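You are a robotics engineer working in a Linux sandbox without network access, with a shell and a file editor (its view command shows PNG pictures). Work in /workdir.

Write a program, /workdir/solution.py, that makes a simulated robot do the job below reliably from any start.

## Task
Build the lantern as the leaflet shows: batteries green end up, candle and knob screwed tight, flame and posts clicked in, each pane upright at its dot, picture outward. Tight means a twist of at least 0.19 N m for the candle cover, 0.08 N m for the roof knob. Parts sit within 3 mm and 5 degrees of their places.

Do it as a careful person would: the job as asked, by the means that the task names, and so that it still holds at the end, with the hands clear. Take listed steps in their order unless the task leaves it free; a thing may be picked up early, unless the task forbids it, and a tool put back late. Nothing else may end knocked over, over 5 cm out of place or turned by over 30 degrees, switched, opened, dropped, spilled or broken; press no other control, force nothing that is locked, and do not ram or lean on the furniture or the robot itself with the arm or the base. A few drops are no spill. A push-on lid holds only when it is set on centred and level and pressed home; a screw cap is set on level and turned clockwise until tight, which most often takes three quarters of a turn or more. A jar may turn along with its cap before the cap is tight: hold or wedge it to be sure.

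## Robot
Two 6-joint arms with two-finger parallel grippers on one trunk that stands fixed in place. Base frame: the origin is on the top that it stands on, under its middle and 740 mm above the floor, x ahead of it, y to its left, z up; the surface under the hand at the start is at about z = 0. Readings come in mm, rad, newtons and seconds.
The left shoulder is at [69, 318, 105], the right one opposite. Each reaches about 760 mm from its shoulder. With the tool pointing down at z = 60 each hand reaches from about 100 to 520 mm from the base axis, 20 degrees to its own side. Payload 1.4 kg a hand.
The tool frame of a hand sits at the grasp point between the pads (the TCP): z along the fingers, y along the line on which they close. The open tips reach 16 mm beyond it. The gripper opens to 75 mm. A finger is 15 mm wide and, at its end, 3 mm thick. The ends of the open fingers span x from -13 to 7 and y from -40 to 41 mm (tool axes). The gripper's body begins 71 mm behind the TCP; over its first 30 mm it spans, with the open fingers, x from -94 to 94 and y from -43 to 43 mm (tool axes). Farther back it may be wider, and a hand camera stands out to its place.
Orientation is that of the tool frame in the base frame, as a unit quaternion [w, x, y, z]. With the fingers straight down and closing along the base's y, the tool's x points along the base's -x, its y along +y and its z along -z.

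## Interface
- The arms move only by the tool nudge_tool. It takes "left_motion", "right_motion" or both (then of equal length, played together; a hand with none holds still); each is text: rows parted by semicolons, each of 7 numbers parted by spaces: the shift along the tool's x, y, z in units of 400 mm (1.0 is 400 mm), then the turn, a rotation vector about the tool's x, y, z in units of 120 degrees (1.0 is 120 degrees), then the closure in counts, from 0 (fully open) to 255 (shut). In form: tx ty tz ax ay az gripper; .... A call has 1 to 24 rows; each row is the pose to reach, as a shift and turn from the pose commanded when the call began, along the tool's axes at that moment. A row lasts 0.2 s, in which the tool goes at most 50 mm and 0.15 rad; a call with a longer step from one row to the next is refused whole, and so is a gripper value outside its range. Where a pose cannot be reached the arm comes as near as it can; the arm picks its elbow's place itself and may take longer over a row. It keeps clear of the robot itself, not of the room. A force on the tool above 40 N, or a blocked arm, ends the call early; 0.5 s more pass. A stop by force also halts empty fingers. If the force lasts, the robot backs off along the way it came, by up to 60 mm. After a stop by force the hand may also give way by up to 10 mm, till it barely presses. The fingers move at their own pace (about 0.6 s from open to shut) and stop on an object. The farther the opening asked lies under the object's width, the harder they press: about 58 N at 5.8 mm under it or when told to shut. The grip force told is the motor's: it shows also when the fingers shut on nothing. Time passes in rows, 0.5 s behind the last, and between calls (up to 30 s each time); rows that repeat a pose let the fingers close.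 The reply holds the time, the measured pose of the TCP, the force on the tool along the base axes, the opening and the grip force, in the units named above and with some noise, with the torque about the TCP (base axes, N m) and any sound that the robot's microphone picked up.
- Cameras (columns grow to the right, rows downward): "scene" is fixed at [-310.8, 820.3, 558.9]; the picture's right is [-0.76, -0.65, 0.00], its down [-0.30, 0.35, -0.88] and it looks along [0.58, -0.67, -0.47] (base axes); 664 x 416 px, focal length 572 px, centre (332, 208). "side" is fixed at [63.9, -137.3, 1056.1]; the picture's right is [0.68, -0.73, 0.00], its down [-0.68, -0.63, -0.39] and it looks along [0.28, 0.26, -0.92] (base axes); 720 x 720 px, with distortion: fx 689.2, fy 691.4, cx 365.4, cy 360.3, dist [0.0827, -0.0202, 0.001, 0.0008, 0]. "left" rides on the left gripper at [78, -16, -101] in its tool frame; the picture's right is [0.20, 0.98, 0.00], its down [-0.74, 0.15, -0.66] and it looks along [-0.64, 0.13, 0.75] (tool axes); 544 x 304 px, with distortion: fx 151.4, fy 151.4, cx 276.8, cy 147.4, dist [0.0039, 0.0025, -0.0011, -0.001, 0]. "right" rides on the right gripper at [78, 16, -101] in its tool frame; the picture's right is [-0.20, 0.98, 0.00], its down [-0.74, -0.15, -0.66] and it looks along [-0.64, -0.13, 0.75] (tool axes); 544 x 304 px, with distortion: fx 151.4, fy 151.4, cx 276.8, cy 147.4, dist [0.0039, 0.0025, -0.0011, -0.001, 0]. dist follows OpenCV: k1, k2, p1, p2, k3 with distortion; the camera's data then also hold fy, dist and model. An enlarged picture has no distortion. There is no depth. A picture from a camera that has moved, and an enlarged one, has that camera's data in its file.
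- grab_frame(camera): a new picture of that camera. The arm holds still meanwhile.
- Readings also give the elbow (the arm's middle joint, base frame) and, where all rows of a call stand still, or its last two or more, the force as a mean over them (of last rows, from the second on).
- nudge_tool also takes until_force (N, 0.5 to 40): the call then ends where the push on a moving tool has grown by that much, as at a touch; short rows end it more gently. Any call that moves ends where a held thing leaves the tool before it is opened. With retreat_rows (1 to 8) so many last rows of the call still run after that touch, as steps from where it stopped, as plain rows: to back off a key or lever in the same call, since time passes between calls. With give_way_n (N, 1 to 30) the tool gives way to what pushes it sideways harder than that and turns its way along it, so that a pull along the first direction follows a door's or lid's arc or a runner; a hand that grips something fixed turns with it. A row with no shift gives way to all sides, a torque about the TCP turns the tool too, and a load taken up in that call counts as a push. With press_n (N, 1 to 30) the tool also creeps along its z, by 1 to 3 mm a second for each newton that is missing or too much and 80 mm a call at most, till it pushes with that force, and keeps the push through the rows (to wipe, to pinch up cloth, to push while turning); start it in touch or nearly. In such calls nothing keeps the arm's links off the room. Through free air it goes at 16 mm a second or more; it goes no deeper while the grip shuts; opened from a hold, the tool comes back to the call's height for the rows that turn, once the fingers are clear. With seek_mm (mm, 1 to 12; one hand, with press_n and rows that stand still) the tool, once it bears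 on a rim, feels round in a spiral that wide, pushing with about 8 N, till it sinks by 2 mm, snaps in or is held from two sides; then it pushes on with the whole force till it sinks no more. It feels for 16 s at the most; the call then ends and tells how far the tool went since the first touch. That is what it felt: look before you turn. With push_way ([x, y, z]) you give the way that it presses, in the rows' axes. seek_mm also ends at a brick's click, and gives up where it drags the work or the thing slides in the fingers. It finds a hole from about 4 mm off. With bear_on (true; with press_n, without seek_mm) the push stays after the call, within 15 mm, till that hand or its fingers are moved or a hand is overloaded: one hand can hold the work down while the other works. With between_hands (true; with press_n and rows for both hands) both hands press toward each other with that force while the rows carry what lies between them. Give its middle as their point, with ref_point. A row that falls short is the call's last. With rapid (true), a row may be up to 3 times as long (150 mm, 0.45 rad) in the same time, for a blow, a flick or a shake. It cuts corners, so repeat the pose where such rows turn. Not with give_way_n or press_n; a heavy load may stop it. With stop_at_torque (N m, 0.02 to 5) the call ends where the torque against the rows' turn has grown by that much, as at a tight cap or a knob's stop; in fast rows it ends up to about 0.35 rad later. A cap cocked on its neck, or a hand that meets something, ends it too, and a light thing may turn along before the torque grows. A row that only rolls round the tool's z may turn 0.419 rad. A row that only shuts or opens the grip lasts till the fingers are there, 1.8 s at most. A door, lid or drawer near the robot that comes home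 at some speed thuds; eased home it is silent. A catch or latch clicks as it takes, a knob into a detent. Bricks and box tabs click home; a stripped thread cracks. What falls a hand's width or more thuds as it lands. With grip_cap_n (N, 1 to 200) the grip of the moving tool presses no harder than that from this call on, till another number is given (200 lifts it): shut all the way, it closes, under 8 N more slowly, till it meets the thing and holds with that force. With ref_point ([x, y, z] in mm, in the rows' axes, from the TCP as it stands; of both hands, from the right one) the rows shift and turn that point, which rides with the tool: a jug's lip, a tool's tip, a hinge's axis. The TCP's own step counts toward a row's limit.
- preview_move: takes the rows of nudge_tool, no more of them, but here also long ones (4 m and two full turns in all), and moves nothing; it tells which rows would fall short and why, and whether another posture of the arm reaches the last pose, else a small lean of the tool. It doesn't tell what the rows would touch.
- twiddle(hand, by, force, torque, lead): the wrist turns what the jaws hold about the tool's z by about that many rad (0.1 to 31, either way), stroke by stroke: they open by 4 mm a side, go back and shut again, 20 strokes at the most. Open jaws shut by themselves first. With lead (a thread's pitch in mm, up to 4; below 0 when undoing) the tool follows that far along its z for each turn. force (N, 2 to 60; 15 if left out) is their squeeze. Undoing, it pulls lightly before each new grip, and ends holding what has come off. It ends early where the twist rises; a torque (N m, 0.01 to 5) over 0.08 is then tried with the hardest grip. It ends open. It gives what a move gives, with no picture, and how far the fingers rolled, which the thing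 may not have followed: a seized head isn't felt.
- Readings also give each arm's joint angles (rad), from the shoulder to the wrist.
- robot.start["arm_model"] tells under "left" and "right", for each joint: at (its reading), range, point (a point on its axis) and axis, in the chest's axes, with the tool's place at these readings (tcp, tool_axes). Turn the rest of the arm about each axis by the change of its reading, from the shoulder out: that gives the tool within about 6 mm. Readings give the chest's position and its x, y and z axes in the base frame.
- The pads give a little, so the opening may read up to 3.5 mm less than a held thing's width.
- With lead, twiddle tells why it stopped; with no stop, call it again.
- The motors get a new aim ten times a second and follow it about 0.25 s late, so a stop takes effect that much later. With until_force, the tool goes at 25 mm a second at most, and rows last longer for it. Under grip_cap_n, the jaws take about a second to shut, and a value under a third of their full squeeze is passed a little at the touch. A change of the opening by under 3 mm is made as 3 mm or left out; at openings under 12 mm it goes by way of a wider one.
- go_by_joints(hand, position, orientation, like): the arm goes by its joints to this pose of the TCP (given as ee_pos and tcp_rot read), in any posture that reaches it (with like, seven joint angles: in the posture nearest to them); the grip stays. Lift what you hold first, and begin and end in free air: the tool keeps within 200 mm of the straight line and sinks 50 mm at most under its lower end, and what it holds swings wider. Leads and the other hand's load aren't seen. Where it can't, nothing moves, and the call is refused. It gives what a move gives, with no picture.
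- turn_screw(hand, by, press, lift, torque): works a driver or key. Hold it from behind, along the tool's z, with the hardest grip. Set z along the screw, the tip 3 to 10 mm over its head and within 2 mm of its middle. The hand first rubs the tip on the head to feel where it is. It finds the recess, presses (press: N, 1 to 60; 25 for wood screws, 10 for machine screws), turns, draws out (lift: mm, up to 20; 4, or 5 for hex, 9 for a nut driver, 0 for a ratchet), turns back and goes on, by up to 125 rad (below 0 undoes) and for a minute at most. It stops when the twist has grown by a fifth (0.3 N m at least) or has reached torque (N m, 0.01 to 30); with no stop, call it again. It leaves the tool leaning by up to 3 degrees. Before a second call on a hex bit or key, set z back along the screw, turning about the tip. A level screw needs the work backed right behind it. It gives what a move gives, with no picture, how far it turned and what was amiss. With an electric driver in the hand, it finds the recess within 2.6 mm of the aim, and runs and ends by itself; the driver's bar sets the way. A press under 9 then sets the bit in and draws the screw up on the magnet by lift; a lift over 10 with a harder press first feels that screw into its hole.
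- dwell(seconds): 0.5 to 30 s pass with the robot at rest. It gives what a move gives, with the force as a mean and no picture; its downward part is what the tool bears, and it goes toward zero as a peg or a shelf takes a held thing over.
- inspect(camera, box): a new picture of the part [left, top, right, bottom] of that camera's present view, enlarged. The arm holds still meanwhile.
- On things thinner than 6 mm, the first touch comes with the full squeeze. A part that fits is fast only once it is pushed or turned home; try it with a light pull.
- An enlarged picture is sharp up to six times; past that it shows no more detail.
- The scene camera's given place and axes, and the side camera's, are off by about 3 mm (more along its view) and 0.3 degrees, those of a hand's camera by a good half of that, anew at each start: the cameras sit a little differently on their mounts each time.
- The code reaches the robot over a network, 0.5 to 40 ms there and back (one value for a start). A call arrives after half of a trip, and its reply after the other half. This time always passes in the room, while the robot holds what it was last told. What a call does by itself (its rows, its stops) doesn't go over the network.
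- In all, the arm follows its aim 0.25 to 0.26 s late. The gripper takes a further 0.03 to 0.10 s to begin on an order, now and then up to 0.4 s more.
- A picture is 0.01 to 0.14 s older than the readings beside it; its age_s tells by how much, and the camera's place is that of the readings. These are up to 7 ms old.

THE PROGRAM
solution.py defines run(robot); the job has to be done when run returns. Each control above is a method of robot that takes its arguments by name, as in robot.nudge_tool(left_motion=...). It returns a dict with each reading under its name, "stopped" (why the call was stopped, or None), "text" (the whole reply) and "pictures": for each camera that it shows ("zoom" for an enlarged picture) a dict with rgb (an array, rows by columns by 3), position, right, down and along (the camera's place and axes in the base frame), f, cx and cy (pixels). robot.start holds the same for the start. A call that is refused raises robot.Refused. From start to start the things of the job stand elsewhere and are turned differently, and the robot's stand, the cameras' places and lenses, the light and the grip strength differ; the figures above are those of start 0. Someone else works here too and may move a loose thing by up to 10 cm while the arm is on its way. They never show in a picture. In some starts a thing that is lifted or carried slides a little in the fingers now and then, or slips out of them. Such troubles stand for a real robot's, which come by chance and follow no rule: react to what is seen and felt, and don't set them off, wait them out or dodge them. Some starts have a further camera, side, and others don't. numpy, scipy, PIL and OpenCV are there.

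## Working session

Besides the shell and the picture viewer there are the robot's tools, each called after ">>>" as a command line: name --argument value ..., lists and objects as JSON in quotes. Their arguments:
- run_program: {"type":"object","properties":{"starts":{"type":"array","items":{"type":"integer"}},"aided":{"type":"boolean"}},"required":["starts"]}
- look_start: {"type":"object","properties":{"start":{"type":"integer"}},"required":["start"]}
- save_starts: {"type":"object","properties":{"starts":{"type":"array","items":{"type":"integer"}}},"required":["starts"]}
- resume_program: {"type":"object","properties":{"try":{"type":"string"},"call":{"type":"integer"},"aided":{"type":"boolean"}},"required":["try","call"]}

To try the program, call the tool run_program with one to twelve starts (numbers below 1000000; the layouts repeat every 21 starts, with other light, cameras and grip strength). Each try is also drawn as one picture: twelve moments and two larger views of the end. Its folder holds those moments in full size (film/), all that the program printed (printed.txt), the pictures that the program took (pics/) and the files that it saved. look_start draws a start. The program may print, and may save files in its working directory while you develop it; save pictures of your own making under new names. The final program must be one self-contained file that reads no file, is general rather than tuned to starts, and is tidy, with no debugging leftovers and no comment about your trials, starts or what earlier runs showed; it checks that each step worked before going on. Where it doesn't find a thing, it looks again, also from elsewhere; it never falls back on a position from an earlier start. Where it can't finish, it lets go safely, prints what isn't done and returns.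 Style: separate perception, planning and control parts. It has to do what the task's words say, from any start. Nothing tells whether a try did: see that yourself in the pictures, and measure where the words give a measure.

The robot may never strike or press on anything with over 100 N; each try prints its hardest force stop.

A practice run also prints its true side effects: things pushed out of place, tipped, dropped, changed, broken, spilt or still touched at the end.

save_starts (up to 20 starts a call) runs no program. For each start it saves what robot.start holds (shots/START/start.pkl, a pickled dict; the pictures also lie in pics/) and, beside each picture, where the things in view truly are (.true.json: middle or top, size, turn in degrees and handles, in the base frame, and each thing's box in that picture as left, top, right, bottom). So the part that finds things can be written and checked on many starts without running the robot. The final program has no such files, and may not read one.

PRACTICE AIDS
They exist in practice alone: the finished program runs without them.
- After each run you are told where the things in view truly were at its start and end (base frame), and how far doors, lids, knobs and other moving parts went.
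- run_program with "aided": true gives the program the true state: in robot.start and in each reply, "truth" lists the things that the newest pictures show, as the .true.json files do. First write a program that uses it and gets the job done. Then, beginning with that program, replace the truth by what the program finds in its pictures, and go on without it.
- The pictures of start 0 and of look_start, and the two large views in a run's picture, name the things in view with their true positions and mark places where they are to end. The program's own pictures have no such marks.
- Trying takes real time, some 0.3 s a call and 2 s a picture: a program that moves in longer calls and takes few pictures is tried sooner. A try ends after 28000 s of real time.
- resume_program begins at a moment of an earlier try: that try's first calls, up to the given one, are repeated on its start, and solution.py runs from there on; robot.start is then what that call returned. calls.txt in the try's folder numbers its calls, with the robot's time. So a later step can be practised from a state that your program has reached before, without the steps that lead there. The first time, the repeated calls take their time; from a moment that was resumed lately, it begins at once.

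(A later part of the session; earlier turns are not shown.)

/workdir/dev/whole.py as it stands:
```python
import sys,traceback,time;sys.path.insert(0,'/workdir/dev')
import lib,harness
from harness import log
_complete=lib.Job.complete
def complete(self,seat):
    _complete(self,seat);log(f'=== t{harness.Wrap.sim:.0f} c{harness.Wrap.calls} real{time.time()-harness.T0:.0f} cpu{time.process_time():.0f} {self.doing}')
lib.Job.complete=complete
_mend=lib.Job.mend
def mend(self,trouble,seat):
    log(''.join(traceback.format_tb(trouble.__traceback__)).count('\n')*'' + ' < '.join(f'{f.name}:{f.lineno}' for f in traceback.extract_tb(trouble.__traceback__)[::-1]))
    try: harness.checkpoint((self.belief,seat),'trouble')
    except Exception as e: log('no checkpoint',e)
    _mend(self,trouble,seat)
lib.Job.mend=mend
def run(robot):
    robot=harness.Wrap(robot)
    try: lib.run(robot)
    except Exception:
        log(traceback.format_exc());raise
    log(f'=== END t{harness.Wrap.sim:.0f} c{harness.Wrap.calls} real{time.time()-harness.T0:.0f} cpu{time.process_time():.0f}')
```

>>> run_program --starts '[244,247,240,241,242,243,246,245,248]'

```text
start 244: the program ran to its end; ended at 1112 s after 1172 calls; force stops 0; side effects: none; picture: runs/072_start244/film.png
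truly, at the start (base frame, mm): lantern base middle [236.0, 214.0, 19.0], turned -90.0 degrees; battery middle [47.0, -68.0, 25.0], turned 154.0 degrees; battery middle [82.0, -73.0, 25.0], turned 91.0 degrees; battery middle [305.0, 115.0, 25.0], turned 82.0 degrees; giraffe pane middle [256.0, 389.0, 60.0], turned -64.0 degrees; fish pane middle [278.0, 534.0, 60.0], turned -64.0 degrees; flower pane middle [207.0, 498.0, 60.0], turned -64.0 degrees; butterfly pane middle [331.0, 426.0, 60.0], turned -64.0 degrees; top frame middle [371.0, -89.0, 22.0], turned -83.0 degrees; lantern roof middle [411.0, 125.0, 35.0], turned -82.0 degrees; candle cover middle [104.0, 73.0, 31.0], turned -58.0 degrees; flame tip middle [409.0, 7.0, 6.0], turned 21.0 degrees; lantern post middle [427.0, 481.0, 71.0], turned -85.0 degrees; lantern post middle [431.0, 429.0, 71.0], turned -85.0 degrees; lantern post middle [436.0, 377.0, 71.0], turned -85.0 degrees; lantern post middle [440.0, 325.0, 71.0], turned -85.0 degrees
truly, at the end (base frame, mm): lantern base middle [230.0, 177.0, 19.0], turned 18.0 degrees; battery middle [245.0, 182.0, 49.0], turned -142.0 degrees; battery middle [214.0, 172.0, 49.0], turned 125.0 degrees; battery middle [229.0, 177.0, 49.0], turned -169.0 degrees; giraffe pane middle [245.0, 131.0, 79.0], turned 18.0 degrees; fish pane middle [275.0, 192.0, 79.0], turned 108.0 degrees; flower pane middle [215.0, 223.0, 79.0], turned -162.0 degrees; butterfly pane middle [184.0, 162.0, 79.0], turned -71.0 degrees; top frame middle [230.0, 177.0, 138.0], turned -72.0 degrees; lantern roof middle [230.0, 177.0, 170.0], turned -163.0 degrees; candle cover middle [230.0, 177.0, 55.0], turned -84.0 degrees; lantern post middle [199.0, 116.0, 77.0], turned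 108.0 degrees; lantern post middle [169.0, 207.0, 77.0], turned 17.0 degrees; lantern post middle [260.0, 237.0, 77.0], turned 18.0 degrees; lantern post middle [290.0, 146.0, 77.0], turned 19.0 degrees; roof knob middle [230.0, 177.0, 208.0], turned 83.0 degrees
The candle cover stands still under a twist of 0.65 N m.
The knob stands still under a twist of 0.47 N m.
The lantern is built.

start 247: the program ran to its end; ended at 1158 s after 1217 calls; force stops 0; side effects: none; picture: runs/072_start247/film.png
truly, at the start (base frame, mm): lantern base middle [322.0, 164.0, 19.0], turned -93.0 degrees; battery middle [179.0, 200.0, 25.0], turned 152.0 degrees; battery middle [127.0, 3.0, 25.0], turned -159.0 degrees; battery middle [200.0, 92.0, 25.0], turned 157.0 degrees; giraffe pane middle [233.0, 397.0, 60.0], turned -110.0 degrees; fish pane middle [353.0, 482.0, 60.0], turned -110.0 degrees; flower pane middle [278.0, 509.0, 60.0], turned -110.0 degrees; butterfly pane middle [313.0, 369.0, 60.0], turned -110.0 degrees; top frame middle [472.0, -82.0, 22.0], turned -96.0 degrees; lantern roof middle [479.0, 105.0, 35.0], turned -90.0 degrees; candle cover middle [340.0, 44.0, 31.0], turned -95.0 degrees; flame tip middle [359.0, -41.0, 6.0], turned 90.0 degrees; lantern post middle [508.0, 551.0, 71.0], turned -98.0 degrees; lantern post middle [501.0, 499.0, 71.0], turned -98.0 degrees; lantern post middle [493.0, 448.0, 71.0], turned -98.0 degrees; lantern post middle [486.0, 396.0, 71.0], turned -98.0 degrees
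truly, at the end (base frame, mm): lantern base middle [304.0, 186.0, 19.0], turned -108.0 degrees; battery middle [309.0, 202.0, 49.0], turned 77.0 degrees; battery middle [299.0, 170.0, 49.0], turned 156.0 degrees; battery middle [304.0, 186.0, 49.0], turned 170.0 degrees; giraffe pane middle [258.0, 201.0, 79.0], turned -108.0 degrees; fish pane middle [290.0, 141.0, 79.0], turned -18.0 degrees; flower pane middle [350.0, 172.0, 79.0], turned 72.0 degrees; butterfly pane middle [319.0, 232.0, 79.0], turned 162.0 degrees; top frame middle [304.0, 186.0, 138.0], turned -108.0 degrees; lantern roof middle [304.0, 186.0, 170.0], turned -109.0 degrees; candle cover middle [304.0, 186.0, 55.0], turned 82.0 degrees; flame tip middle [304.0, 186.0, 97.0], turned -167.0 degrees; lantern post middle [273.0, 247.0, 77.0], turned 164.0 degrees; lantern post middle [364.0, 217.0, 77.0], turned -109.0 degrees; lantern post middle [335.0, 126.0, 77.0], turned -107.0 degrees; lantern post middle [243.0, 155.0, 77.0], turned -108.0 degrees
Another go at the middle battery: the battery is not where it was expected.
The candle cover stands still under a twist of 0.63 N m.
Another go at the post 4: the fingers do not come down round the post.
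The knob stands still under a twist of 0.40 N m.
The lantern is built.

start 240: the program ran to its end; ended at 1256 s after 1326 calls; force stops 0; side effects: none; picture: runs/072_start240/film.png
truly, at the start (base frame, mm): lantern base middle [195.0, -146.0, 19.0], turned 7.0 degrees; battery middle [333.0, -114.0, 25.0], turned -149.0 degrees; battery middle [321.0, -477.0, 25.0], turned 139.0 degrees; battery middle [328.0, -260.0, 25.0], turned -171.0 degrees; giraffe pane middle [275.0, 43.0, 60.0], turned -93.0 degrees; fish pane middle [366.0, 158.0, 60.0], turned -93.0 degrees; flower pane middle [286.0, 162.0, 60.0], turned -93.0 degrees; butterfly pane middle [359.0, 38.0, 60.0], turned -93.0 degrees; top frame middle [480.0, -454.0, 22.0], turned -81.0 degrees; lantern roof middle [449.0, -252.0, 35.0], turned -102.0 degrees; candle cover middle [252.0, -571.0, 31.0], turned 47.0 degrees; flame tip middle [361.0, -541.0, 6.0], turned -10.0 degrees; lantern post middle [520.0, 148.0, 71.0], turned -96.0 degrees; lantern post middle [514.0, 96.0, 71.0], turned -96.0 degrees; lantern post middle [509.0, 45.0, 71.0], turned -96.0 degrees; lantern post middle [503.0, -7.0, 71.0], turned -96.0 degrees
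truly, at the end (base frame, mm): lantern base middle [213.0, -134.0, 19.0], turned -41.0 degrees; battery middle [213.0, -134.0, 49.0], turned -174.0 degrees; battery middle [201.0, -123.0, 49.0], turned 144.0 degrees; battery middle [225.0, -145.0, 49.0], turned 134.0 degrees; giraffe pane middle [182.0, -171.0, 79.0], turned -41.0 degrees; fish pane middle [249.0, -166.0, 79.0], turned 49.0 degrees; flower pane middle [245.0, -98.0, 79.0], turned 139.0 degrees; butterfly pane middle [176.0, -103.0, 79.0], turned -131.0 degrees; top frame middle [213.0, -134.0, 138.0], turned -41.0 degrees; lantern roof middle [213.0, -134.0, 170.0], turned -42.0 degrees; candle cover middle [213.0, -134.0, 55.0], turned -68.0 degrees; flame tip middle [213.0, -134.0, 97.0], turned 58.0 degrees; lantern post middle [281.0, -129.0, 77.0], turned 139.0 degrees; lantern post middle [218.0, -202.0, 77.0], turned 139.0 degrees; lantern post middle [208.0, -67.0, 77.0], turned 139.0 degrees; lantern post middle [145.0, -139.0, 77.0], turned 139.0 degrees
The candle cover stands still under a twist of 0.54 N m.
The knob stands still under a twist of 0.45 N m.
The lantern is built.

start 241: the program ran to its end; ended at 1140 s after 1173 calls; force stops 0; side effects: none; picture: runs/072_start241/film.png
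truly, at the start (base frame, mm): lantern base middle [186.0, -12.0, 19.0], turned -103.0 degrees; battery middle [149.0, -326.0, 25.0], turned 96.0 degrees; battery middle [496.0, -132.0, 25.0], turned -93.0 degrees; battery middle [441.0, -140.0, 25.0], turned 171.0 degrees; giraffe pane middle [230.0, 178.0, 60.0], turned -96.0 degrees; fish pane middle [326.0, 288.0, 60.0], turned -96.0 degrees; flower pane middle [247.0, 297.0, 60.0], turned -96.0 degrees; butterfly pane middle [314.0, 169.0, 60.0], turned -96.0 degrees; top frame middle [377.0, -309.0, 22.0], turned -79.0 degrees; lantern roof middle [407.0, -5.0, 35.0], turned 54.0 degrees; candle cover middle [342.0, -156.0, 31.0], turned -54.0 degrees; flame tip middle [511.0, -199.0, 6.0], turned -173.0 degrees; lantern post middle [460.0, 292.0, 71.0], turned -102.0 degrees; lantern post middle [450.0, 241.0, 71.0], turned -102.0 degrees; lantern post middle [439.0, 190.0, 71.0], turned -102.0 degrees; lantern post middle [428.0, 139.0, 71.0], turned -102.0 degrees
truly, at the end (base frame, mm): lantern base middle [176.0, -13.0, 19.0], turned -63.0 degrees; battery middle [169.0, 2.0, 49.0], turned -102.0 degrees; battery middle [184.0, -27.0, 49.0], turned -19.0 degrees; battery middle [176.0, -12.0, 49.0], turned -116.0 degrees; giraffe pane middle [133.0, -35.0, 79.0], turned -62.0 degrees; fish pane middle [198.0, -56.0, 79.0], turned 27.0 degrees; flower pane middle [219.0, 9.0, 79.0], turned 117.0 degrees; butterfly pane middle [154.0, 30.0, 79.0], turned -152.0 degrees; top frame middle [176.0, -13.0, 138.0], turned -63.0 degrees; lantern roof middle [176.0, -13.0, 170.0], turned 26.0 degrees; candle cover middle [176.0, -13.0, 55.0], turned -160.0 degrees; flame tip middle [176.0, -13.0, 96.0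], turned 165.0 degrees; lantern post middle [112.0, 8.0, 77.0], turned -153.0 degrees; lantern post middle [156.0, -77.0, 77.0], turned -153.0 degrees; lantern post middle [241.0, -33.0, 77.0], turned -152.0 degrees; lantern post middle [197.0, 52.0, 77.0], turned -63.0 degrees
The candle cover stands still under a twist of 0.65 N m.
Another go at the roof: the roof is not where it was expected.
The knob stands still under a twist of 0.49 N m.
The lantern is built.

start 242: the program ran to its end; ended at 1155 s after 1230 calls; force stops 0; side effects: none; picture: runs/072_start242/film.png
truly, at the start (base frame, mm): lantern base middle [327.0, 105.0, 19.0], turned 88.0 degrees; battery middle [222.0, 204.0, 25.0], turned 179.0 degrees; battery middle [196.0, -79.0, 25.0], turned -158.0 degrees; battery middle [305.0, -149.0, 25.0], turned -101.0 degrees; giraffe pane middle [269.0, 354.0, 60.0], turned -71.0 degrees; fish pane middle [311.0, 495.0, 60.0], turned -71.0 degrees; flower pane middle [235.0, 469.0, 60.0], turned -71.0 degrees; butterfly pane middle [349.0, 381.0, 60.0], turned -71.0 degrees; top frame middle [430.0, -183.0, 22.0], turned -88.0 degrees; lantern roof middle [479.0, 55.0, 35.0], turned -90.0 degrees; candle cover middle [351.0, -50.0, 31.0], turned -98.0 degrees; flame tip middle [385.0, 223.0, 6.0], turned -53.0 degrees; lantern post middle [473.0, 371.0, 71.0], turned -86.0 degrees; lantern post middle [476.0, 320.0, 71.0], turned -86.0 degrees; lantern post middle [479.0, 268.0, 71.0], turned -86.0 degrees; lantern post middle [483.0, 216.0, 71.0], turned -86.0 degrees
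truly, at the end (base frame, mm): lantern base middle [294.0, 145.0, 19.0], turned -31.0 degrees; battery middle [279.0, 154.0, 49.0], turned -2.0 degrees; battery middle [293.0, 145.0, 49.0], turned 127.0 degrees; giraffe pane middle [269.0, 104.0, 79.0], turned -30.0 degrees; fish pane middle [335.0, 121.0, 79.0], turned 59.0 degrees; flower pane middle [318.0, 187.0, 79.0], turned 150.0 degrees; butterfly pane middle [253.0, 170.0, 79.0], turned -120.0 degrees; top frame middle [294.0, 145.0, 138.0], turned -31.0 degrees; lantern roof middle [294.0, 145.0, 170.0], turned -122.0 degrees; candle cover middle [294.0, 145.0, 55.0], turned -24.0 degrees; flame tip middle [294.0, 145.0, 97.0], turned 132.0 degrees; lantern post middle [359.0, 162.0, 77.0], turned 148.0 degrees; lantern post middle [311.0, 80.0, 77.0], turned 150.0 degrees; lantern post middle [277.0, 211.0, 77.0], turned 149.0 degrees; lantern post middle [228.0, 128.0, 77.0], turned 149.0 degrees; roof knob middle [294.0, 145.0, 208.0], turned -148.0 degrees
The candle cover stands still under a twist of 0.50 N m.
Another go at the butterfly pane: the left arm was stopped on its way: out of reach.
The knob stands still under a twist of 0.42 N m.
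The lantern is built.

start 243: the program ran to its end; ended at 1141 s after 1235 calls; force stops 0; side effects: none; picture: runs/072_start243/film.png
truly, at the start (base frame, mm): lantern base middle [230.0, 118.0, 19.0], turned 176.0 degrees; battery middle [337.0, -151.0, 25.0], turned 71.0 degrees; battery middle [467.0, 160.0, 25.0], turned 2.0 degrees; battery middle [166.0, -34.0, 25.0], turned 24.0 degrees; giraffe pane middle [193.0, 290.0, 60.0], turned -88.0 degrees; fish pane middle [274.0, 413.0, 60.0], turned -88.0 degrees; flower pane middle [194.0, 410.0, 60.0], turned -88.0 degrees; butterfly pane middle [278.0, 293.0, 60.0], turned -88.0 degrees; top frame middle [447.0, -187.0, 22.0], turned -60.0 degrees; lantern roof middle [479.0, 55.0, 35.0], turned -90.0 degrees; candle cover middle [125.0, -103.0, 31.0], turned 8.0 degrees; flame tip middle [367.0, 43.0, 6.0], turned -156.0 degrees; lantern post middle [409.0, 507.0, 71.0], turned -89.0 degrees; lantern post middle [410.0, 455.0, 71.0], turned -89.0 degrees; lantern post middle [410.0, 403.0, 71.0], turned -89.0 degrees; lantern post middle [411.0, 359.0, 72.0], turned -89.0 degrees
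truly, at the end (base frame, mm): lantern base middle [230.0, 123.0, 19.0], turned 6.0 degrees; battery middle [246.0, 125.0, 49.0], turned -59.0 degrees; battery middle [213.0, 122.0, 49.0], turned -159.0 degrees; battery middle [230.0, 123.0, 49.0], turned -121.0 degrees; giraffe pane middle [235.0, 75.0, 79.0], turned 6.0 degrees; fish pane middle [278.0, 128.0, 79.0], turned 96.0 degrees; flower pane middle [225.0, 171.0, 79.0], turned -174.0 degrees; butterfly pane middle [182.0, 118.0, 79.0], turned -83.0 degrees; top frame middle [230.0, 123.0, 138.0], turned 6.0 degrees; lantern roof middle [230.0, 123.0, 170.0], turned -175.0 degrees; candle cover middle [230.0, 123.0, 55.0], turned 44.0 degrees; flame tip middle [230.0, 123.0, 97.0], turned 64.0 degrees; lantern post middle [187.0, 70.0, 77.0], turned 96.0 degrees; lantern post middle [177.0, 166.0, 77.0], turned 96.0 degrees; lantern post middle [272.0, 176.0, 77.0], turned 96.0 degrees; lantern post middle [283.0, 81.0, 77.0], turned 97.0 degrees
The candle cover stands still under a twist of 0.41 N m.
The knob stands still under a twist of 0.42 N m.
The lantern is built.

start 246: the program ran to its end; ended at 1120 s after 1191 calls; force stops 0; side effects: none; picture: runs/072_start246/film.png
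truly, at the start (base frame, mm): lantern base middle [292.0, -66.0, 19.0], turned -82.0 degrees; battery middle [186.0, -44.0, 25.0], turned 56.0 degrees; battery middle [128.0, -321.0, 25.0], turned 118.0 degrees; battery middle [406.0, -243.0, 25.0], turned -41.0 degrees; giraffe pane middle [188.0, 114.0, 60.0], turned -88.0 degrees; fish pane middle [267.0, 237.0, 60.0], turned -88.0 degrees; flower pane middle [187.0, 234.0, 60.0], turned -88.0 degrees; butterfly pane middle [272.0, 117.0, 60.0], turned -88.0 degrees; top frame middle [495.0, -358.0, 22.0], turned -96.0 degrees; lantern roof middle [471.0, -85.0, 35.0], turned -5.0 degrees; candle cover middle [464.0, -242.0, 31.0], turned -94.0 degrees; flame tip middle [376.0, -285.0, 6.0], turned 170.0 degrees; lantern post middle [471.0, 195.0, 71.0], turned -103.0 degrees; lantern post middle [460.0, 144.0, 71.0], turned -103.0 degrees; lantern post middle [449.0, 94.0, 71.0], turned -103.0 degrees; lantern post middle [437.0, 43.0, 71.0], turned -103.0 degrees
truly, at the end (base frame, mm): lantern base middle [278.0, -53.0, 19.0], turned 16.0 degrees; battery middle [278.0, -54.0, 49.0], turned 132.0 degrees; battery middle [294.0, -49.0, 49.0], turned -180.0 degrees; battery middle [262.0, -58.0, 49.0], turned 155.0 degrees; giraffe pane middle [291.0, -100.0, 79.0], turned 16.0 degrees; fish pane middle [324.0, -40.0, 79.0], turned 106.0 degrees; flower pane middle [265.0, -7.0, 79.0], turned -164.0 degrees; butterfly pane middle [232.0, -67.0, 79.0], turned -74.0 degrees; top frame middle [278.0, -53.0, 138.0], turned -75.0 degrees; lantern roof middle [278.0, -53.0, 170.0], turned -76.0 degrees; candle cover middle [278.0, -53.0, 55.0], turned -140.0 degrees; flame tip middle [278.0, -53.0, 97.0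], turned -55.0 degrees; lantern post middle [337.0, -87.0, 77.0], turned -74.0 degrees; lantern post middle [219.0, -20.0, 77.0], turned 16.0 degrees; lantern post middle [245.0, -112.0, 77.0], turned -75.0 degrees; lantern post middle [311.0, 6.0, 77.0], turned -75.0 degrees
The candle cover stands still under a twist of 0.55 N m.
The knob stands still under a twist of 0.48 N m.
The lantern is built.

start 245: the program ran to its end; ended at 1219 s after 1278 calls; force stops 0; side effects: none; picture: runs/072_start245/film.png
truly, at the start (base frame, mm): lantern base middle [225.0, 174.0, 19.0], turned -84.0 degrees; battery middle [452.0, 305.0, 25.0], turned 111.0 degrees; battery middle [75.0, -156.0, 25.0], turned 177.0 degrees; battery middle [56.0, 146.0, 25.0], turned -65.0 degrees; giraffe pane middle [193.0, 347.0, 60.0], turned -84.0 degrees; fish pane middle [264.0, 475.0, 60.0], turned -84.0 degrees; flower pane middle [185.0, 466.0, 60.0], turned -84.0 degrees; butterfly pane middle [277.0, 356.0, 60.0], turned -84.0 degrees; top frame middle [399.0, -128.0, 22.0], turned -76.0 degrees; lantern roof middle [417.0, 162.0, 35.0], turned 80.0 degrees; candle cover middle [320.0, 20.0, 31.0], turned -75.0 degrees; flame tip middle [146.0, -86.0, 6.0], turned 56.0 degrees; lantern post middle [364.0, 510.0, 71.0], turned -85.0 degrees; lantern post middle [369.0, 459.0, 71.0], turned -85.0 degrees; lantern post middle [373.0, 407.0, 71.0], turned -85.0 degrees; lantern post middle [377.0, 355.0, 71.0], turned -85.0 degrees
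truly, at the end (base frame, mm): lantern base middle [235.0, 187.0, 19.0], turned -171.0 degrees; battery middle [236.0, 187.0, 49.0], turned -31.0 degrees; battery middle [219.0, 184.0, 49.0], turned 51.0 degrees; battery middle [252.0, 189.0, 49.0], turned -177.0 degrees; giraffe pane middle [228.0, 235.0, 79.0], turned -171.0 degrees; fish pane middle [188.0, 179.0, 79.0], turned -81.0 degrees; flower pane middle [243.0, 140.0, 79.0], turned 9.0 degrees; butterfly pane middle [283.0, 194.0, 79.0], turned 98.0 degrees; top frame middle [235.0, 187.0, 138.0], turned -82.0 degrees; lantern roof middle [235.0, 187.0, 170.0], turned 97.0 degrees; candle cover middle [235.0, 187.0, 55.0], turned 26.0 degrees; flame tip middle [235.0, 187.0, 97.0], turned 111.0 degrees; lantern post middle [276.0, 242.0, 77.0], turned -172.0 degrees; lantern post middle [290.0, 147.0, 77.0], turned -172.0 degrees; lantern post middle [195.0, 132.0, 77.0], turned -172.0 degrees; lantern post middle [181.0, 227.0, 77.0], turned -171.0 degrees
Another go at the third battery: the fingers do not come down round the battery.
Another go at the third battery: the fingers do not come down round the battery.
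The candle cover stands still under a twist of 0.48 N m.
Another go at the flame: the flame cannot be brought over its seat.
Another go at the flame: no free way for the left arm.
Another go at the post 1: the post is not where it was expected.
Another go at the post 4: the post is not where it was expected.
The knob stands still under a twist of 0.62 N m.
The lantern is built.

start 248: the program ran to its end; ended at 1237 s after 1299 calls; force stops 0; side effects: none; picture: runs/072_start248/film.png
truly, at the start (base frame, mm): lantern base middle [307.0, -181.0, 19.0], turned 178.0 degrees; battery middle [466.0, -164.0, 25.0], turned -97.0 degrees; battery middle [470.0, -94.0, 25.0], turned 32.0 degrees; battery middle [287.0, -67.0, 25.0], turned -88.0 degrees; giraffe pane middle [242.0, 15.0, 60.0], turned -66.0 degrees; fish pane middle [270.0, 159.0, 60.0], turned -66.0 degrees; flower pane middle [197.0, 127.0, 60.0], turned -66.0 degrees; butterfly pane middle [319.0, 50.0, 60.0], turned -66.0 degrees; top frame middle [474.0, -472.0, 22.0], turned -110.0 degrees; lantern roof middle [473.0, -270.0, 35.0], turned -80.0 degrees; candle cover middle [187.0, -542.0, 31.0], turned 32.0 degrees; flame tip middle [253.0, -580.0, 6.0], turned -130.0 degrees; lantern post middle [466.0, 217.0, 71.0], turned -111.0 degrees; lantern post middle [448.0, 168.0, 71.0], turned -111.0 degrees; lantern post middle [430.0, 119.0, 71.0], turned -111.0 degrees; lantern post middle [411.0, 71.0, 71.0], turned -111.0 degrees
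truly, at the end (base frame, mm): lantern base middle [274.0, -163.0, 19.0], turned -49.0 degrees; battery middle [273.0, -163.0, 49.0], turned 50.0 degrees; battery middle [284.0, -176.0, 49.0], turned 163.0 degrees; battery middle [263.0, -151.0, 49.0], turned 43.0 degrees; giraffe pane middle [237.0, -195.0, 79.0], turned -49.0 degrees; fish pane middle [306.0, -199.0, 79.0], turned 41.0 degrees; flower pane middle [310.0, -131.0, 79.0], turned 131.0 degrees; butterfly pane middle [242.0, -126.0, 79.0], turned -139.0 degrees; top frame middle [274.0, -163.0, 138.0], turned -49.0 degrees; lantern roof middle [274.0, -163.0, 170.0], turned -50.0 degrees; candle cover middle [274.0, -163.0, 55.0], turned 74.0 degrees; flame tip middle [274.0, -163.0, 97.0], turned 73.0 degrees; lantern post middle [206.0, -158.0, 77.0], turned 41.0 degrees; lantern post middle [269.0, -231.0, 77.0], turned -50.0 degrees; lantern post middle [278.0, -95.0, 77.0], turned -49.0 degrees; lantern post middle [341.0, -168.0, 77.0], turned -49.0 degrees
The candle cover stands still under a twist of 0.56 N m.
Another go at the flame: the flame is not where it was expected.
Another go at the flame: the flame is not where it was expected.
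Another go at the post 1: the post is not where it was expected.
Another go at the post 4: the post is not where it was expected.
The knob stands still under a twist of 0.43 N m.
The lantern is built.
```

```bash
cd /workdir && cp dev/final_solution.py solution.py; for s in 245 248; do echo == $s; awk '/DONE candle cover/{p=1} /DONE flame/{p=0} p' runs/072_start$s/log.txt | grep -E "^\s+(aim|down|push|plan|again|jolted|TROUBLE|INJECT)|INJECT|<" | cut -c1-170; done; for s in 240 241 242 243 246; do grep MODE runs/072_start$s/log.txt; done; for s in 245 247 241 242; do echo == $s; grep -B6 -A1 TROUBLE runs/072_start$s/log.txt | grep -vE "^\s+c[0-9]+ " | cut -c1-150 | grep -v -E "flame|push" | head -24; done
```

```text
== 245
     plan flame [('pick', 6.3), ('slide', 6.6), ('shift_over', 10.2)] ['left' '80']
     jolted shake candle cover 0.19230769230769232 0.6551724137931034 34.672868423626355 47.984752277921814
     jolted jolt candle cover 0.6071428571428571 0.9629629629629629 27.433273263871406 34.79646978045523
     aim [0.85 4.73]
     aim [1.58 2.75]
     jolted jolt flame 0.631578947368421 0.7894736842105263 74.75687434680663 81.96880851426039
     aim [3.43 2.4 ]
     aim [5.22 3.89]
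     aim [7.87 3.48]
     TROUBLE flame Trouble('the flame cannot be brought over its seat')
aim:2694 < enter:23 < insert:2765 < advance:3166 < complete:3107
     TROUBLE flame Trouble('no free way for the left arm')
go:2391 < reach:2557 < approach:2671 < insert:2760 < advance:3166 < complete:3107
     plan flame [('slide', 3.6), ('insert', 27.0)]
     jolted shake candle cover 0.6785714285714286 1.0 46.619868943058606 54.270501769243324
     aim [1.81 3.16]
     aim [0.74 1.  ]
     jolted jolt candle cover 0.6206896551724138 0.9642857142857143 22.872980541100137 31.93138359520444
     aim [0.36 1.71]
     down 0 [ 0.33 -0.98]
     push 12 [0.24 3.28] False 2
     jolted jolt candle cover 0.26666666666666666 0.9333333333333333 12.766163634057293 32.61762747221751
     push 20 [0.28 0.75] True 4
== 248
     plan flame [('pick', 4.8), ('slide', 5.3), ('shift_over', 10.5)] ['right' '80']
     TROUBLE flame Lost('the flame is not where it was expected')
check:2487 < straddle:2571 < grasp:2587 < pick:2613 < advance:3182 < complete:3107
     plan flame [('slide', 5.5), ('pick', 5.0), ('shift_over', 10.6)]
     plan flame [('pick', 5.0), ('slide', 5.5), ('shift_over', 10.6)] ['right' '80']
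     aim [0.79 5.71]
     aim [0.61 2.93]
INJECT flame
     push 12 [5.54 8.33] False 2
     push 20 [6.13 7.42] False 1
     TROUBLE flame Lost('the flame is not where it was expected')
fasten:2756 < insert:2768 < advance:3166 < complete:3107
     aim [1.31 5.63]
     aim [1.3  1.46]
     aim [0.96 2.45]
     aim [0.18 2.99]
     down 0 [0.35 0.28]
     down 4 [ 0.17 -0.92]
     push 12 [0.26 4.32] False 1
     push 20 [0.25 0.09] True 1
MODE {'right': 2.7}
MODE {'left': 2.7}
MODE {'scene': 2.7, 'side': 2.7}
MODE {'left': 1.95}
MODE {'right': 2.2}
== 245
  v0198_043 right f500 battery:0.87 n [np.int64(60)] chi 0.1
     miss [-3.   0.3 -1.9]
  v0200_044 right f500 battery:0.85 n [np.int64(60)] chi 0.1
     miss [-3.   0.3 -1.9]
     TROUBLE third battery Trouble('the fingers do not come down round the battery')
straddle:2584 < grasp:2587 < pick:2613 < advance:3182 < complete:3107
--
  v0206_046 right f539 battery:0.95 n [np.int64(60)] chi 0.1
  v0208_047 right f522 battery:0.92 n [np.int64(60)] chi 0.5
  v0210_048 right f515 battery:0.90 n [np.int64(60)] chi 0.2
     miss [-4.4  0.3 -5.8]
     TROUBLE third battery Trouble('the fingers do not come down round the battery')
straddle:2584 < grasp:2587 < pick:2613 < advance:3182 < complete:3107
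--
     aim [5.22 3.89]
     aim [7.87 3.48]
aim:2694 < enter:23 < insert:2765 < advance:3166 < complete:3107
=== CP 374 t314 real464 cpu49 trouble
go:2391 < reach:2557 < approach:2671 < insert:2760 < advance:3166 < complete:3107
--
  v0452_167 left f270 post:0.91 base:0.99 n [np.int64(44), np.int64(101)] chi 0.3
  v0453_168 right f384 post:0.88 base:0.97 n [np.int64(34), np.int64(98)] chi 0.5
     TROUBLE post 1 Lost('the post is not where it was expected')
fasten:2756 < insert:2768 < advance:3166 < complete:3107
== 247
  v0141_012 side f5226 battery:0.92 n [np.int64(61)] chi 0.1
  v0143_013 left f557 battery:0.25 n [np.int64(60)] chi 0.6
  v0144_014 side f5226 battery:0.25 n [np.int64(59)] chi 0.3
     miss [ 0.3 -0.3 -0.1]
     TROUBLE middle battery Lost('the battery is not where it was expected')
shut:2593 < grasp:2588 < pick:2613 < advance:3182 < complete:3107
--
  v0595_222 left f275 post:0.79 n [np.int64(61)] chi 0.8
     miss [-4.1  1.  -4.2]
  v0597_223 left f276 post:0.82 n [np.int64(61)] chi 0.2
     miss [-5.1  1.4 -5.5]
     TROUBLE post 4 Trouble('the fingers do not come down round the post')
straddle:2584 < grasp:2587 < pick:2613 < advance:3182 < complete:3107
== 241
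     DONE top frame [0.59 0.26]
=== t784 c831 real1205 cpu96 top frame
     plan roof [('pick', 0.5)] ['right' '32']
  v0834_358 right f345 roof:0.00 n [np.int64(62)] chi 6.8
     TROUBLE roof Lost('the roof is not where it was expected')
check:2487 < straddle:2571 < grasp:2587 < pick:2613 < advance:3182 < complete:3107
== 242
  v0773_321 right f238 butterfly pane:0.73 base:0.97 post:0.76 post:0.52 post:0.64 post:0.85 n [np.int64(11), np.int64(35), np.int64(21), np.int64(27)
  v0777_322 right f464 butterfly pane:0.96 post:0.84 post:0.94 post:0.85 n [np.int64(25), np.int64(5), 0, np.int64(19), np.int64(35), np.int64(33)] ch
     TROUBLE butterfly pane Trouble('the left arm was stopped on its way: out of reach')
follow:2378 < go:2390 < watch:2501 < refit:2780 < advance:3174 < complete:3107
```

```bash
cd /workdir && awk '/plan flame/{p=1} /no free way/{p=0} p' runs/072_start245/log.txt | tail -32 | cut -c1-250 | sed 's/np.int64//g'; echo; grep -B14 "fingers do not come" runs/072_start245/log.txt | grep -E "^\s+c[0-9]|miss|plan" | cut -c1-260
```

```text
     screw [0.5  0.45 0.24 0.3 ]
  c1255 t1198.9 nudge_tool left rows2  pos [232.1, 191.6, 214.0] F [2.6, 0.8, 3.4] M [0.06, 0.16, -0.05] w 22.8 53.7  
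  c1256 t1199.8 nudge_tool left rows1  pos [232.0, 192.0, 213.7] F [0.1, 0.3, 0.4] M [-0.01, 0.0, -0.04] w 40.6 0.1  
  c1257 t1203.2 nudge_tool left rows14  pos [234.2, 188.6, 212.5] F [-0.8, 1.2, -2.8] M [-0.02, -0.03, -0.06] w 40.6 0.1  
  v1258_544 right f469 knob:0.94 roof:0.93 n [(17), (40)] chi 0.4
     jolted unsettle knob 0.6739130434782609 0.8695652173913043 65.90426331963421 75.54958608841488
  v1259_545 left f548 knob:0.87 roof:0.95 n [(46), (38)] chi 1.8
  c1260 t1204.1 nudge_tool left rows1  pos [234.7, 186.4, 214.2] F [-0.1, -1.2, 0.4] M [0.0, -0.01, -0.01] w 40.6 0.1  
  c1261 t1205.0 nudge_tool left rows1  pos [234.8, 187.1, 214.0] F [0.1, -1.5, 0.5] M [-0.02, -0.03, 0.0] w 22.4 54.0  
  c1262 t1206.8 nudge_tool left rows5  pos [233.9, 189.9, 213.1] F [0.6, -2.8, 7.7] M [0.18, 0.01, 0.43] w 22.4 54.2  
  v1263_546 right f472 knob:1.00 roof:0.82 n [(16), (40)] chi 4.1
  v1264_547 left f535 knob:0.93 roof:0.91 n [(30), (32)] chi 1.1
     screw [0.5  0.04 0.43 0.23]
  c1265 t1207.8 nudge_tool left rows2  pos [232.6, 192.6, 212.8] F [-0.2, -0.8, 8.3] M [-0.07, -0.05, 0.44] w 22.4 54.1  
  v1266_548 right f477 knob:0.94 roof:0.88 n [(18), (43)] chi 3.3
  v1267_549 left f553 knob:0.87 roof:0.88 n [(30), (24)] chi 0.8
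     screw [0.2  0.06 0.44 0.29]
  c1268 t1208.8 nudge_tool left rows2  pos [232.0, 195.3, 212.6] F [-2.1, -0.3, 5.2] M [-0.07, -0.16, 0.62] w 22.4 54.2  
  v1269_550 right f475 knob:0.83 roof:0.91 n [(18), (46)] chi 4.3
  v1270_551 left f546 knob:0.97 roof:0.85 n [(30), (26)] chi 0.6
     screw [0.2  0.01 0.62 0.33]
  c1271 t1210.5 nudge_tool left rows3  pos [232.7, 194.9, 213.6] F [-1.7, 1.3, 0.4] M [-0.11, -0.07, 0.1] w 22.4 53.9  
  c1272 t1211.5 nudge_tool left rows1  pos [231.6, 194.4, 213.4] F [0.8, -0.1, 0.7] M [-0.01, 0.01, 0.0] w 32.5 0.0  
  c1273 t1213.0 nudge_tool left rows5  pos [231.3, 194.5, 249.0] F [-1.0, 1.1, -2.4] M [0.01, -0.03, -0.09] w 32.5 0.1  
  v1274_552 left f500 knob:0.93 roof:1.00 n [(45), (38)] chi 1.2
  v1275_553 right f472 knob:0.87 roof:0.88 n [(46), (49)] chi 0.4
     DONE knob [0.33 0.18]
=== t1213 c1275 real2164 cpu111 knob
  c1276 t1214.1 nudge_tool left rows2  pos [230.7, 194.8, 258.4] F [-0.1, 0.7, -0.9] M [-0.01, -0.04, 0.0] w 32.5 0.0  
  c1277 t1216.1 nudge_tool left rows7  pos [252.2, 295.4, 313.6] F [1.2, -2.4, -3.0] M [-0.01, -0.1, 0.05] w 32.5 0.1  
  c1278 t1219.5 nudge_tool right rows14  pos [256.6, -296.7, 320.4] F [0.5, 2.6, 1.5] M [0.03, 0.01, -0.07] w 66.5 0.0  
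=== END t1220 c1278 real2168 cpu111

  c190 t134.7 nudge_tool right rows1  pos [69.6, -167.0, 76.3] F [-2.2, 0.1, 2.8] M [-0.03, -0.01, -0.03] w 32.2 0.1  
  c192 t135.7 nudge_tool right rows2  pos [70.7, -167.2, 60.3] F [-1.7, 0.5, 0.1] M [-0.02, 0.0, -0.04] w 32.2 0.1  
  c194 t136.9 nudge_tool right rows3  pos [70.9, -166.1, 54.1] F [-1.0, 0.5, 0.8] M [-0.02, -0.02, -0.03] w 32.2 0.0  right hand out of reach, approached as far as the arm can: row 3 (row 3: the arm would meet the robot's body; short by 3.0 mm and 0.0 rad)
     miss [-2.5 -0.6 -2.8]
  c196 t137.7 go_by_joints right rows1  pos [71.2, -166.2, 54.0] F [-0.9, -0.2, -0.3] M [-0.02, -0.02, -0.04] w 32.2 0.1  
  c197 t138.4 nudge_tool right rows1  pos [70.7, -165.0, 53.1] F [-1.2, 0.0, 1.7] M [-0.03, -0.03, -0.03] w 32.2 0.0  
     miss [-3.   0.3 -1.9]
  c199 t139.2 nudge_tool right rows1  pos [70.7, -165.1, 53.2] F [-0.3, 0.0, 1.0] M [0.0, -0.05, 0.01] w 32.2 0.0  right hand out of reach, approached as far as the arm can: row 1 (row 1: the arm would meet the robot's body; short by 4.0 mm and 0.0 rad)
     miss [-3.   0.3 -1.9]
  c201 t140.0 go_by_joints right rows1  pos [70.6, -165.0, 53.3] F [-0.3, -0.3, -1.0] M [-0.02, 0.01, 0.02] w 32.2 0.1  
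  c202 t141.8 nudge_tool right rows6  pos [72.5, -166.2, 92.7] F [1.4, -1.9, -3.0] M [-0.02, 0.02, 0.07] w 32.2 0.0  
     plan third battery [('pick', 0.9)] ['right' '32']
  c203 t143.1 nudge_tool right rows4  pos [71.2, -167.0, 85.7] F [0.8, 0.0, -0.7] M [0.01, 0.03, 0.05] w 32.2 0.1  
  c205 t143.9 nudge_tool right rows1  pos [69.0, -165.5, 76.9] F [0.9, 0.7, 2.0] M [-0.1, 0.02, 0.06] w 32.2 0.1  
  c207 t145.0 nudge_tool right rows2  pos [68.3, -165.5, 61.0] F [-1.7, 1.6, 0.9] M [0.0, -0.07, 0.06] w 32.2 0.2  
  c209 t146.0 nudge_tool right rows3  pos [70.2, -165.0, 57.7] F [-2.1, 0.6, 1.3] M [0.06, -0.04, -0.05] w 32.2 0.0  right hand out of reach, approached as far as the arm can: row 2 (row 2: the arm would meet the robot's body; short by 3.0 mm and 0.0 rad)
     miss [-4.4  0.3 -5.8]
```

```bash
cd /workdir && awk '/plan butterfly/{p=1} /DONE butterfly/{print;p=0} p' runs/072_start242/log.txt | tail -42 | cut -c1-210 | sed 's/np.int64//g'
```

```text
  v0767_319 right f234 butterfly pane:0.80 base:1.00 post:0.75 post:0.63 post:0.71 post:0.87 n [(10), (35), (28), (27), (14), (60)] chi 4.1
     push 3 [3.64 3.25] False 3
  c768 t714.3 nudge_tool right rows7  pos [245.0, 147.0, 116.1] F [0.5, -1.6, 6.1] M [0.23, 0.17, 0.09] w 2.1 59.9  
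  c769 t715.4 nudge_tool right rows3  pos [245.8, 147.7, 117.9] F [0.1, -2.7, -0.1] M [-0.03, 0.24, 0.09] w 2.1 59.8  
  v0770_320 right f237 butterfly pane:0.82 base:0.97 post:0.81 post:0.59 post:0.71 post:0.78 n [(11), (35), (21), (27), (14), (60)] chi 1.0
     push 8 [4.3  3.13] False 3
  c771 t718.3 nudge_tool right rows10  pos [244.2, 145.6, 114.6] F [1.8, 0.5, 15.0] M [0.33, 0.15, 0.1] w 2.1 60.0  
  c772 t719.9 nudge_tool right rows5  pos [245.3, 147.7, 117.7] F [-1.0, -4.0, 0.3] M [0.0, 0.16, 0.04] w 2.0 60.3  
  v0773_321 right f238 butterfly pane:0.73 base:0.97 post:0.76 post:0.52 post:0.64 post:0.85 n [(11), (35), (21), (27), (14), (60)] chi 0.5
     push 16 [4.16 3.16] False 3
  c774 t721.0 nudge_tool right rows1  pos [245.5, 147.7, 117.9] F [-0.4, -2.6, 0.5] M [0.0, 0.16, 0.06] w 2.0 59.8  
  c775 t721.9 nudge_tool right rows1  pos [245.4, 147.8, 117.9] F [-0.3, 0.1, 0.6] M [0.01, 0.03, 0.0] w 12.0 0.0  
  c776 t723.6 nudge_tool right rows6  pos [245.9, 146.8, 171.4] F [-3.6, -6.1, -4.7] M [0.03, -0.07, 0.04] w 12.0 0.0  
  v0777_322 right f464 butterfly pane:0.96 post:0.84 post:0.94 post:0.85 n [(25), (5), 0, (19), (35), (33)] chi 0.4
     TROUBLE butterfly pane Trouble('the left arm was stopped on its way: out of reach')
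follow:2378 < go:2390 < watch:2501 < refit:2780 < advance:3174 < complete:3107
=== CP 777 t724 real1103 cpu81 trouble
  c778 t724.7 nudge_tool right rows2  pos [245.8, 146.7, 183.4] F [-1.5, -2.7, -1.6] M [0.06, -0.04, 0.01] w 12.0 0.1  
     again butterfly pane 0.12201935004706653 [0.21 2.21]
  c779 t728.7 nudge_tool right rows17  pos [260.2, -303.4, 324.5] F [0.3, 2.7, 2.3] M [0.01, 0.03, -0.08] w 12.0 0.0  
  c780 t729.5 go_by_joints left rows1  pos [199.3, 255.0, 354.4] F [0.7, 0.0, -0.3] M [0.0, -0.01, 0.06] w 12.0 0.1  
  c781 t732.8 nudge_tool left rows14  pos [245.8, 143.3, 170.4] F [-0.7, -0.6, -0.1] M [0.01, -0.01, 0.03] w 21.0 0.1  
  v0782_323 left f296 butterfly pane:1.00 post:0.90 post:0.83 post:0.83 post:0.94 n [(23), (30), (65), (23), (48)] chi 3.0
  c783 t733.7 nudge_tool left rows1  pos [244.3, 144.2, 157.1] F [1.6, -1.0, 2.0] M [0.02, 0.03, 0.04] w 21.0 0.1  
  v0784_324 left f289 butterfly pane:1.00 post:0.90 post:0.80 post:0.91 post:1.00 n [(22), (31), (65), (22), (43)] chi 0.7
  c785 t734.9 nudge_tool left rows3  pos [244.6, 143.5, 127.6] F [0.8, -1.8, 0.8] M [0.0, 0.06, 0.05] w 21.0 0.1  
  v0786_325 left f260 butterfly pane:1.00 post:0.96 post:0.80 post:0.93 post:0.94 n [(22), (24), (65), (27), (34)] chi 0.4
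  c787 t736.2 nudge_tool left rows3  pos [244.3, 142.7, 117.6] F [0.7, -0.1, 0.8] M [-0.03, 0.01, -0.01] w 21.0 0.0  
     miss [-0.6  0.  -0. ]
  c788 t737.1 nudge_tool left rows1  pos [244.3, 142.7, 117.6] F [-0.7, -0.7, 1.3] M [-0.02, 0.0, 0.01] w 2.0 60.2  
  c789 t740.7 nudge_tool right rows14  pos [166.9, 46.3, 135.2] F [1.1, -0.9, 1.0] M [-0.06, 0.04, 0.1] w 12.0 0.0  
  c790 t741.8 nudge_tool left rows3  pos [244.3, 143.1, 117.3] F [0.7, 0.0, 4.3] M [0.13, 0.03, 0.05] w 2.0 60.2  
  c791 t742.8 nudge_tool left rows1  pos [243.9, 142.4, 117.7] F [3.0, -1.9, 3.0] M [0.11, 0.1, -0.04] w 2.0 60.0  
  v0792_326 left f265 base:1.00 post:0.50 post:1.00 post:0.92 post:0.73 n [(6), (44), (10), (18), (64), (11)] chi 0.8
  v0793_327 right f469 butterfly pane:0.86 base:0.92 post:0.82 post:0.94 post:0.95 n [(21), (36), (44), 0, (17), (63)] chi 2.4
     push 3 [1.35 0.62] False 0
  c794 t743.9 nudge_tool left rows1  pos [243.9, 142.2, 117.6] F [-0.2, 0.8, 0.1] M [-0.02, 0.01, -0.02] w 2.0 60.1  
  c795 t744.9 nudge_tool left rows1  pos [243.6, 142.5, 117.1] F [0.1, 0.5, 0.8] M [0.01, 0.02, -0.04] w 12.0 0.0  
  c796 t746.6 nudge_tool left rows6  pos [244.1, 142.7, 165.7] F [-2.0, 1.4, -2.2] M [-0.03, -0.03, -0.05] w 12.0 0.0  
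  v0797_328 left f310 butterfly pane:1.00 base:1.00 post:0.90 post:0.85 post:0.83 post:0.84 n [(22), (41), (10), (34), (64), (25)] chi 1.1
  v0798_329 right f466 butterfly pane:0.85 base:1.00 post:0.89 post:0.91 post:0.94 n [(26), (37), (44), 0, (22), (63)] chi 1.3
     DONE butterfly pane [0.38 0.37]
```

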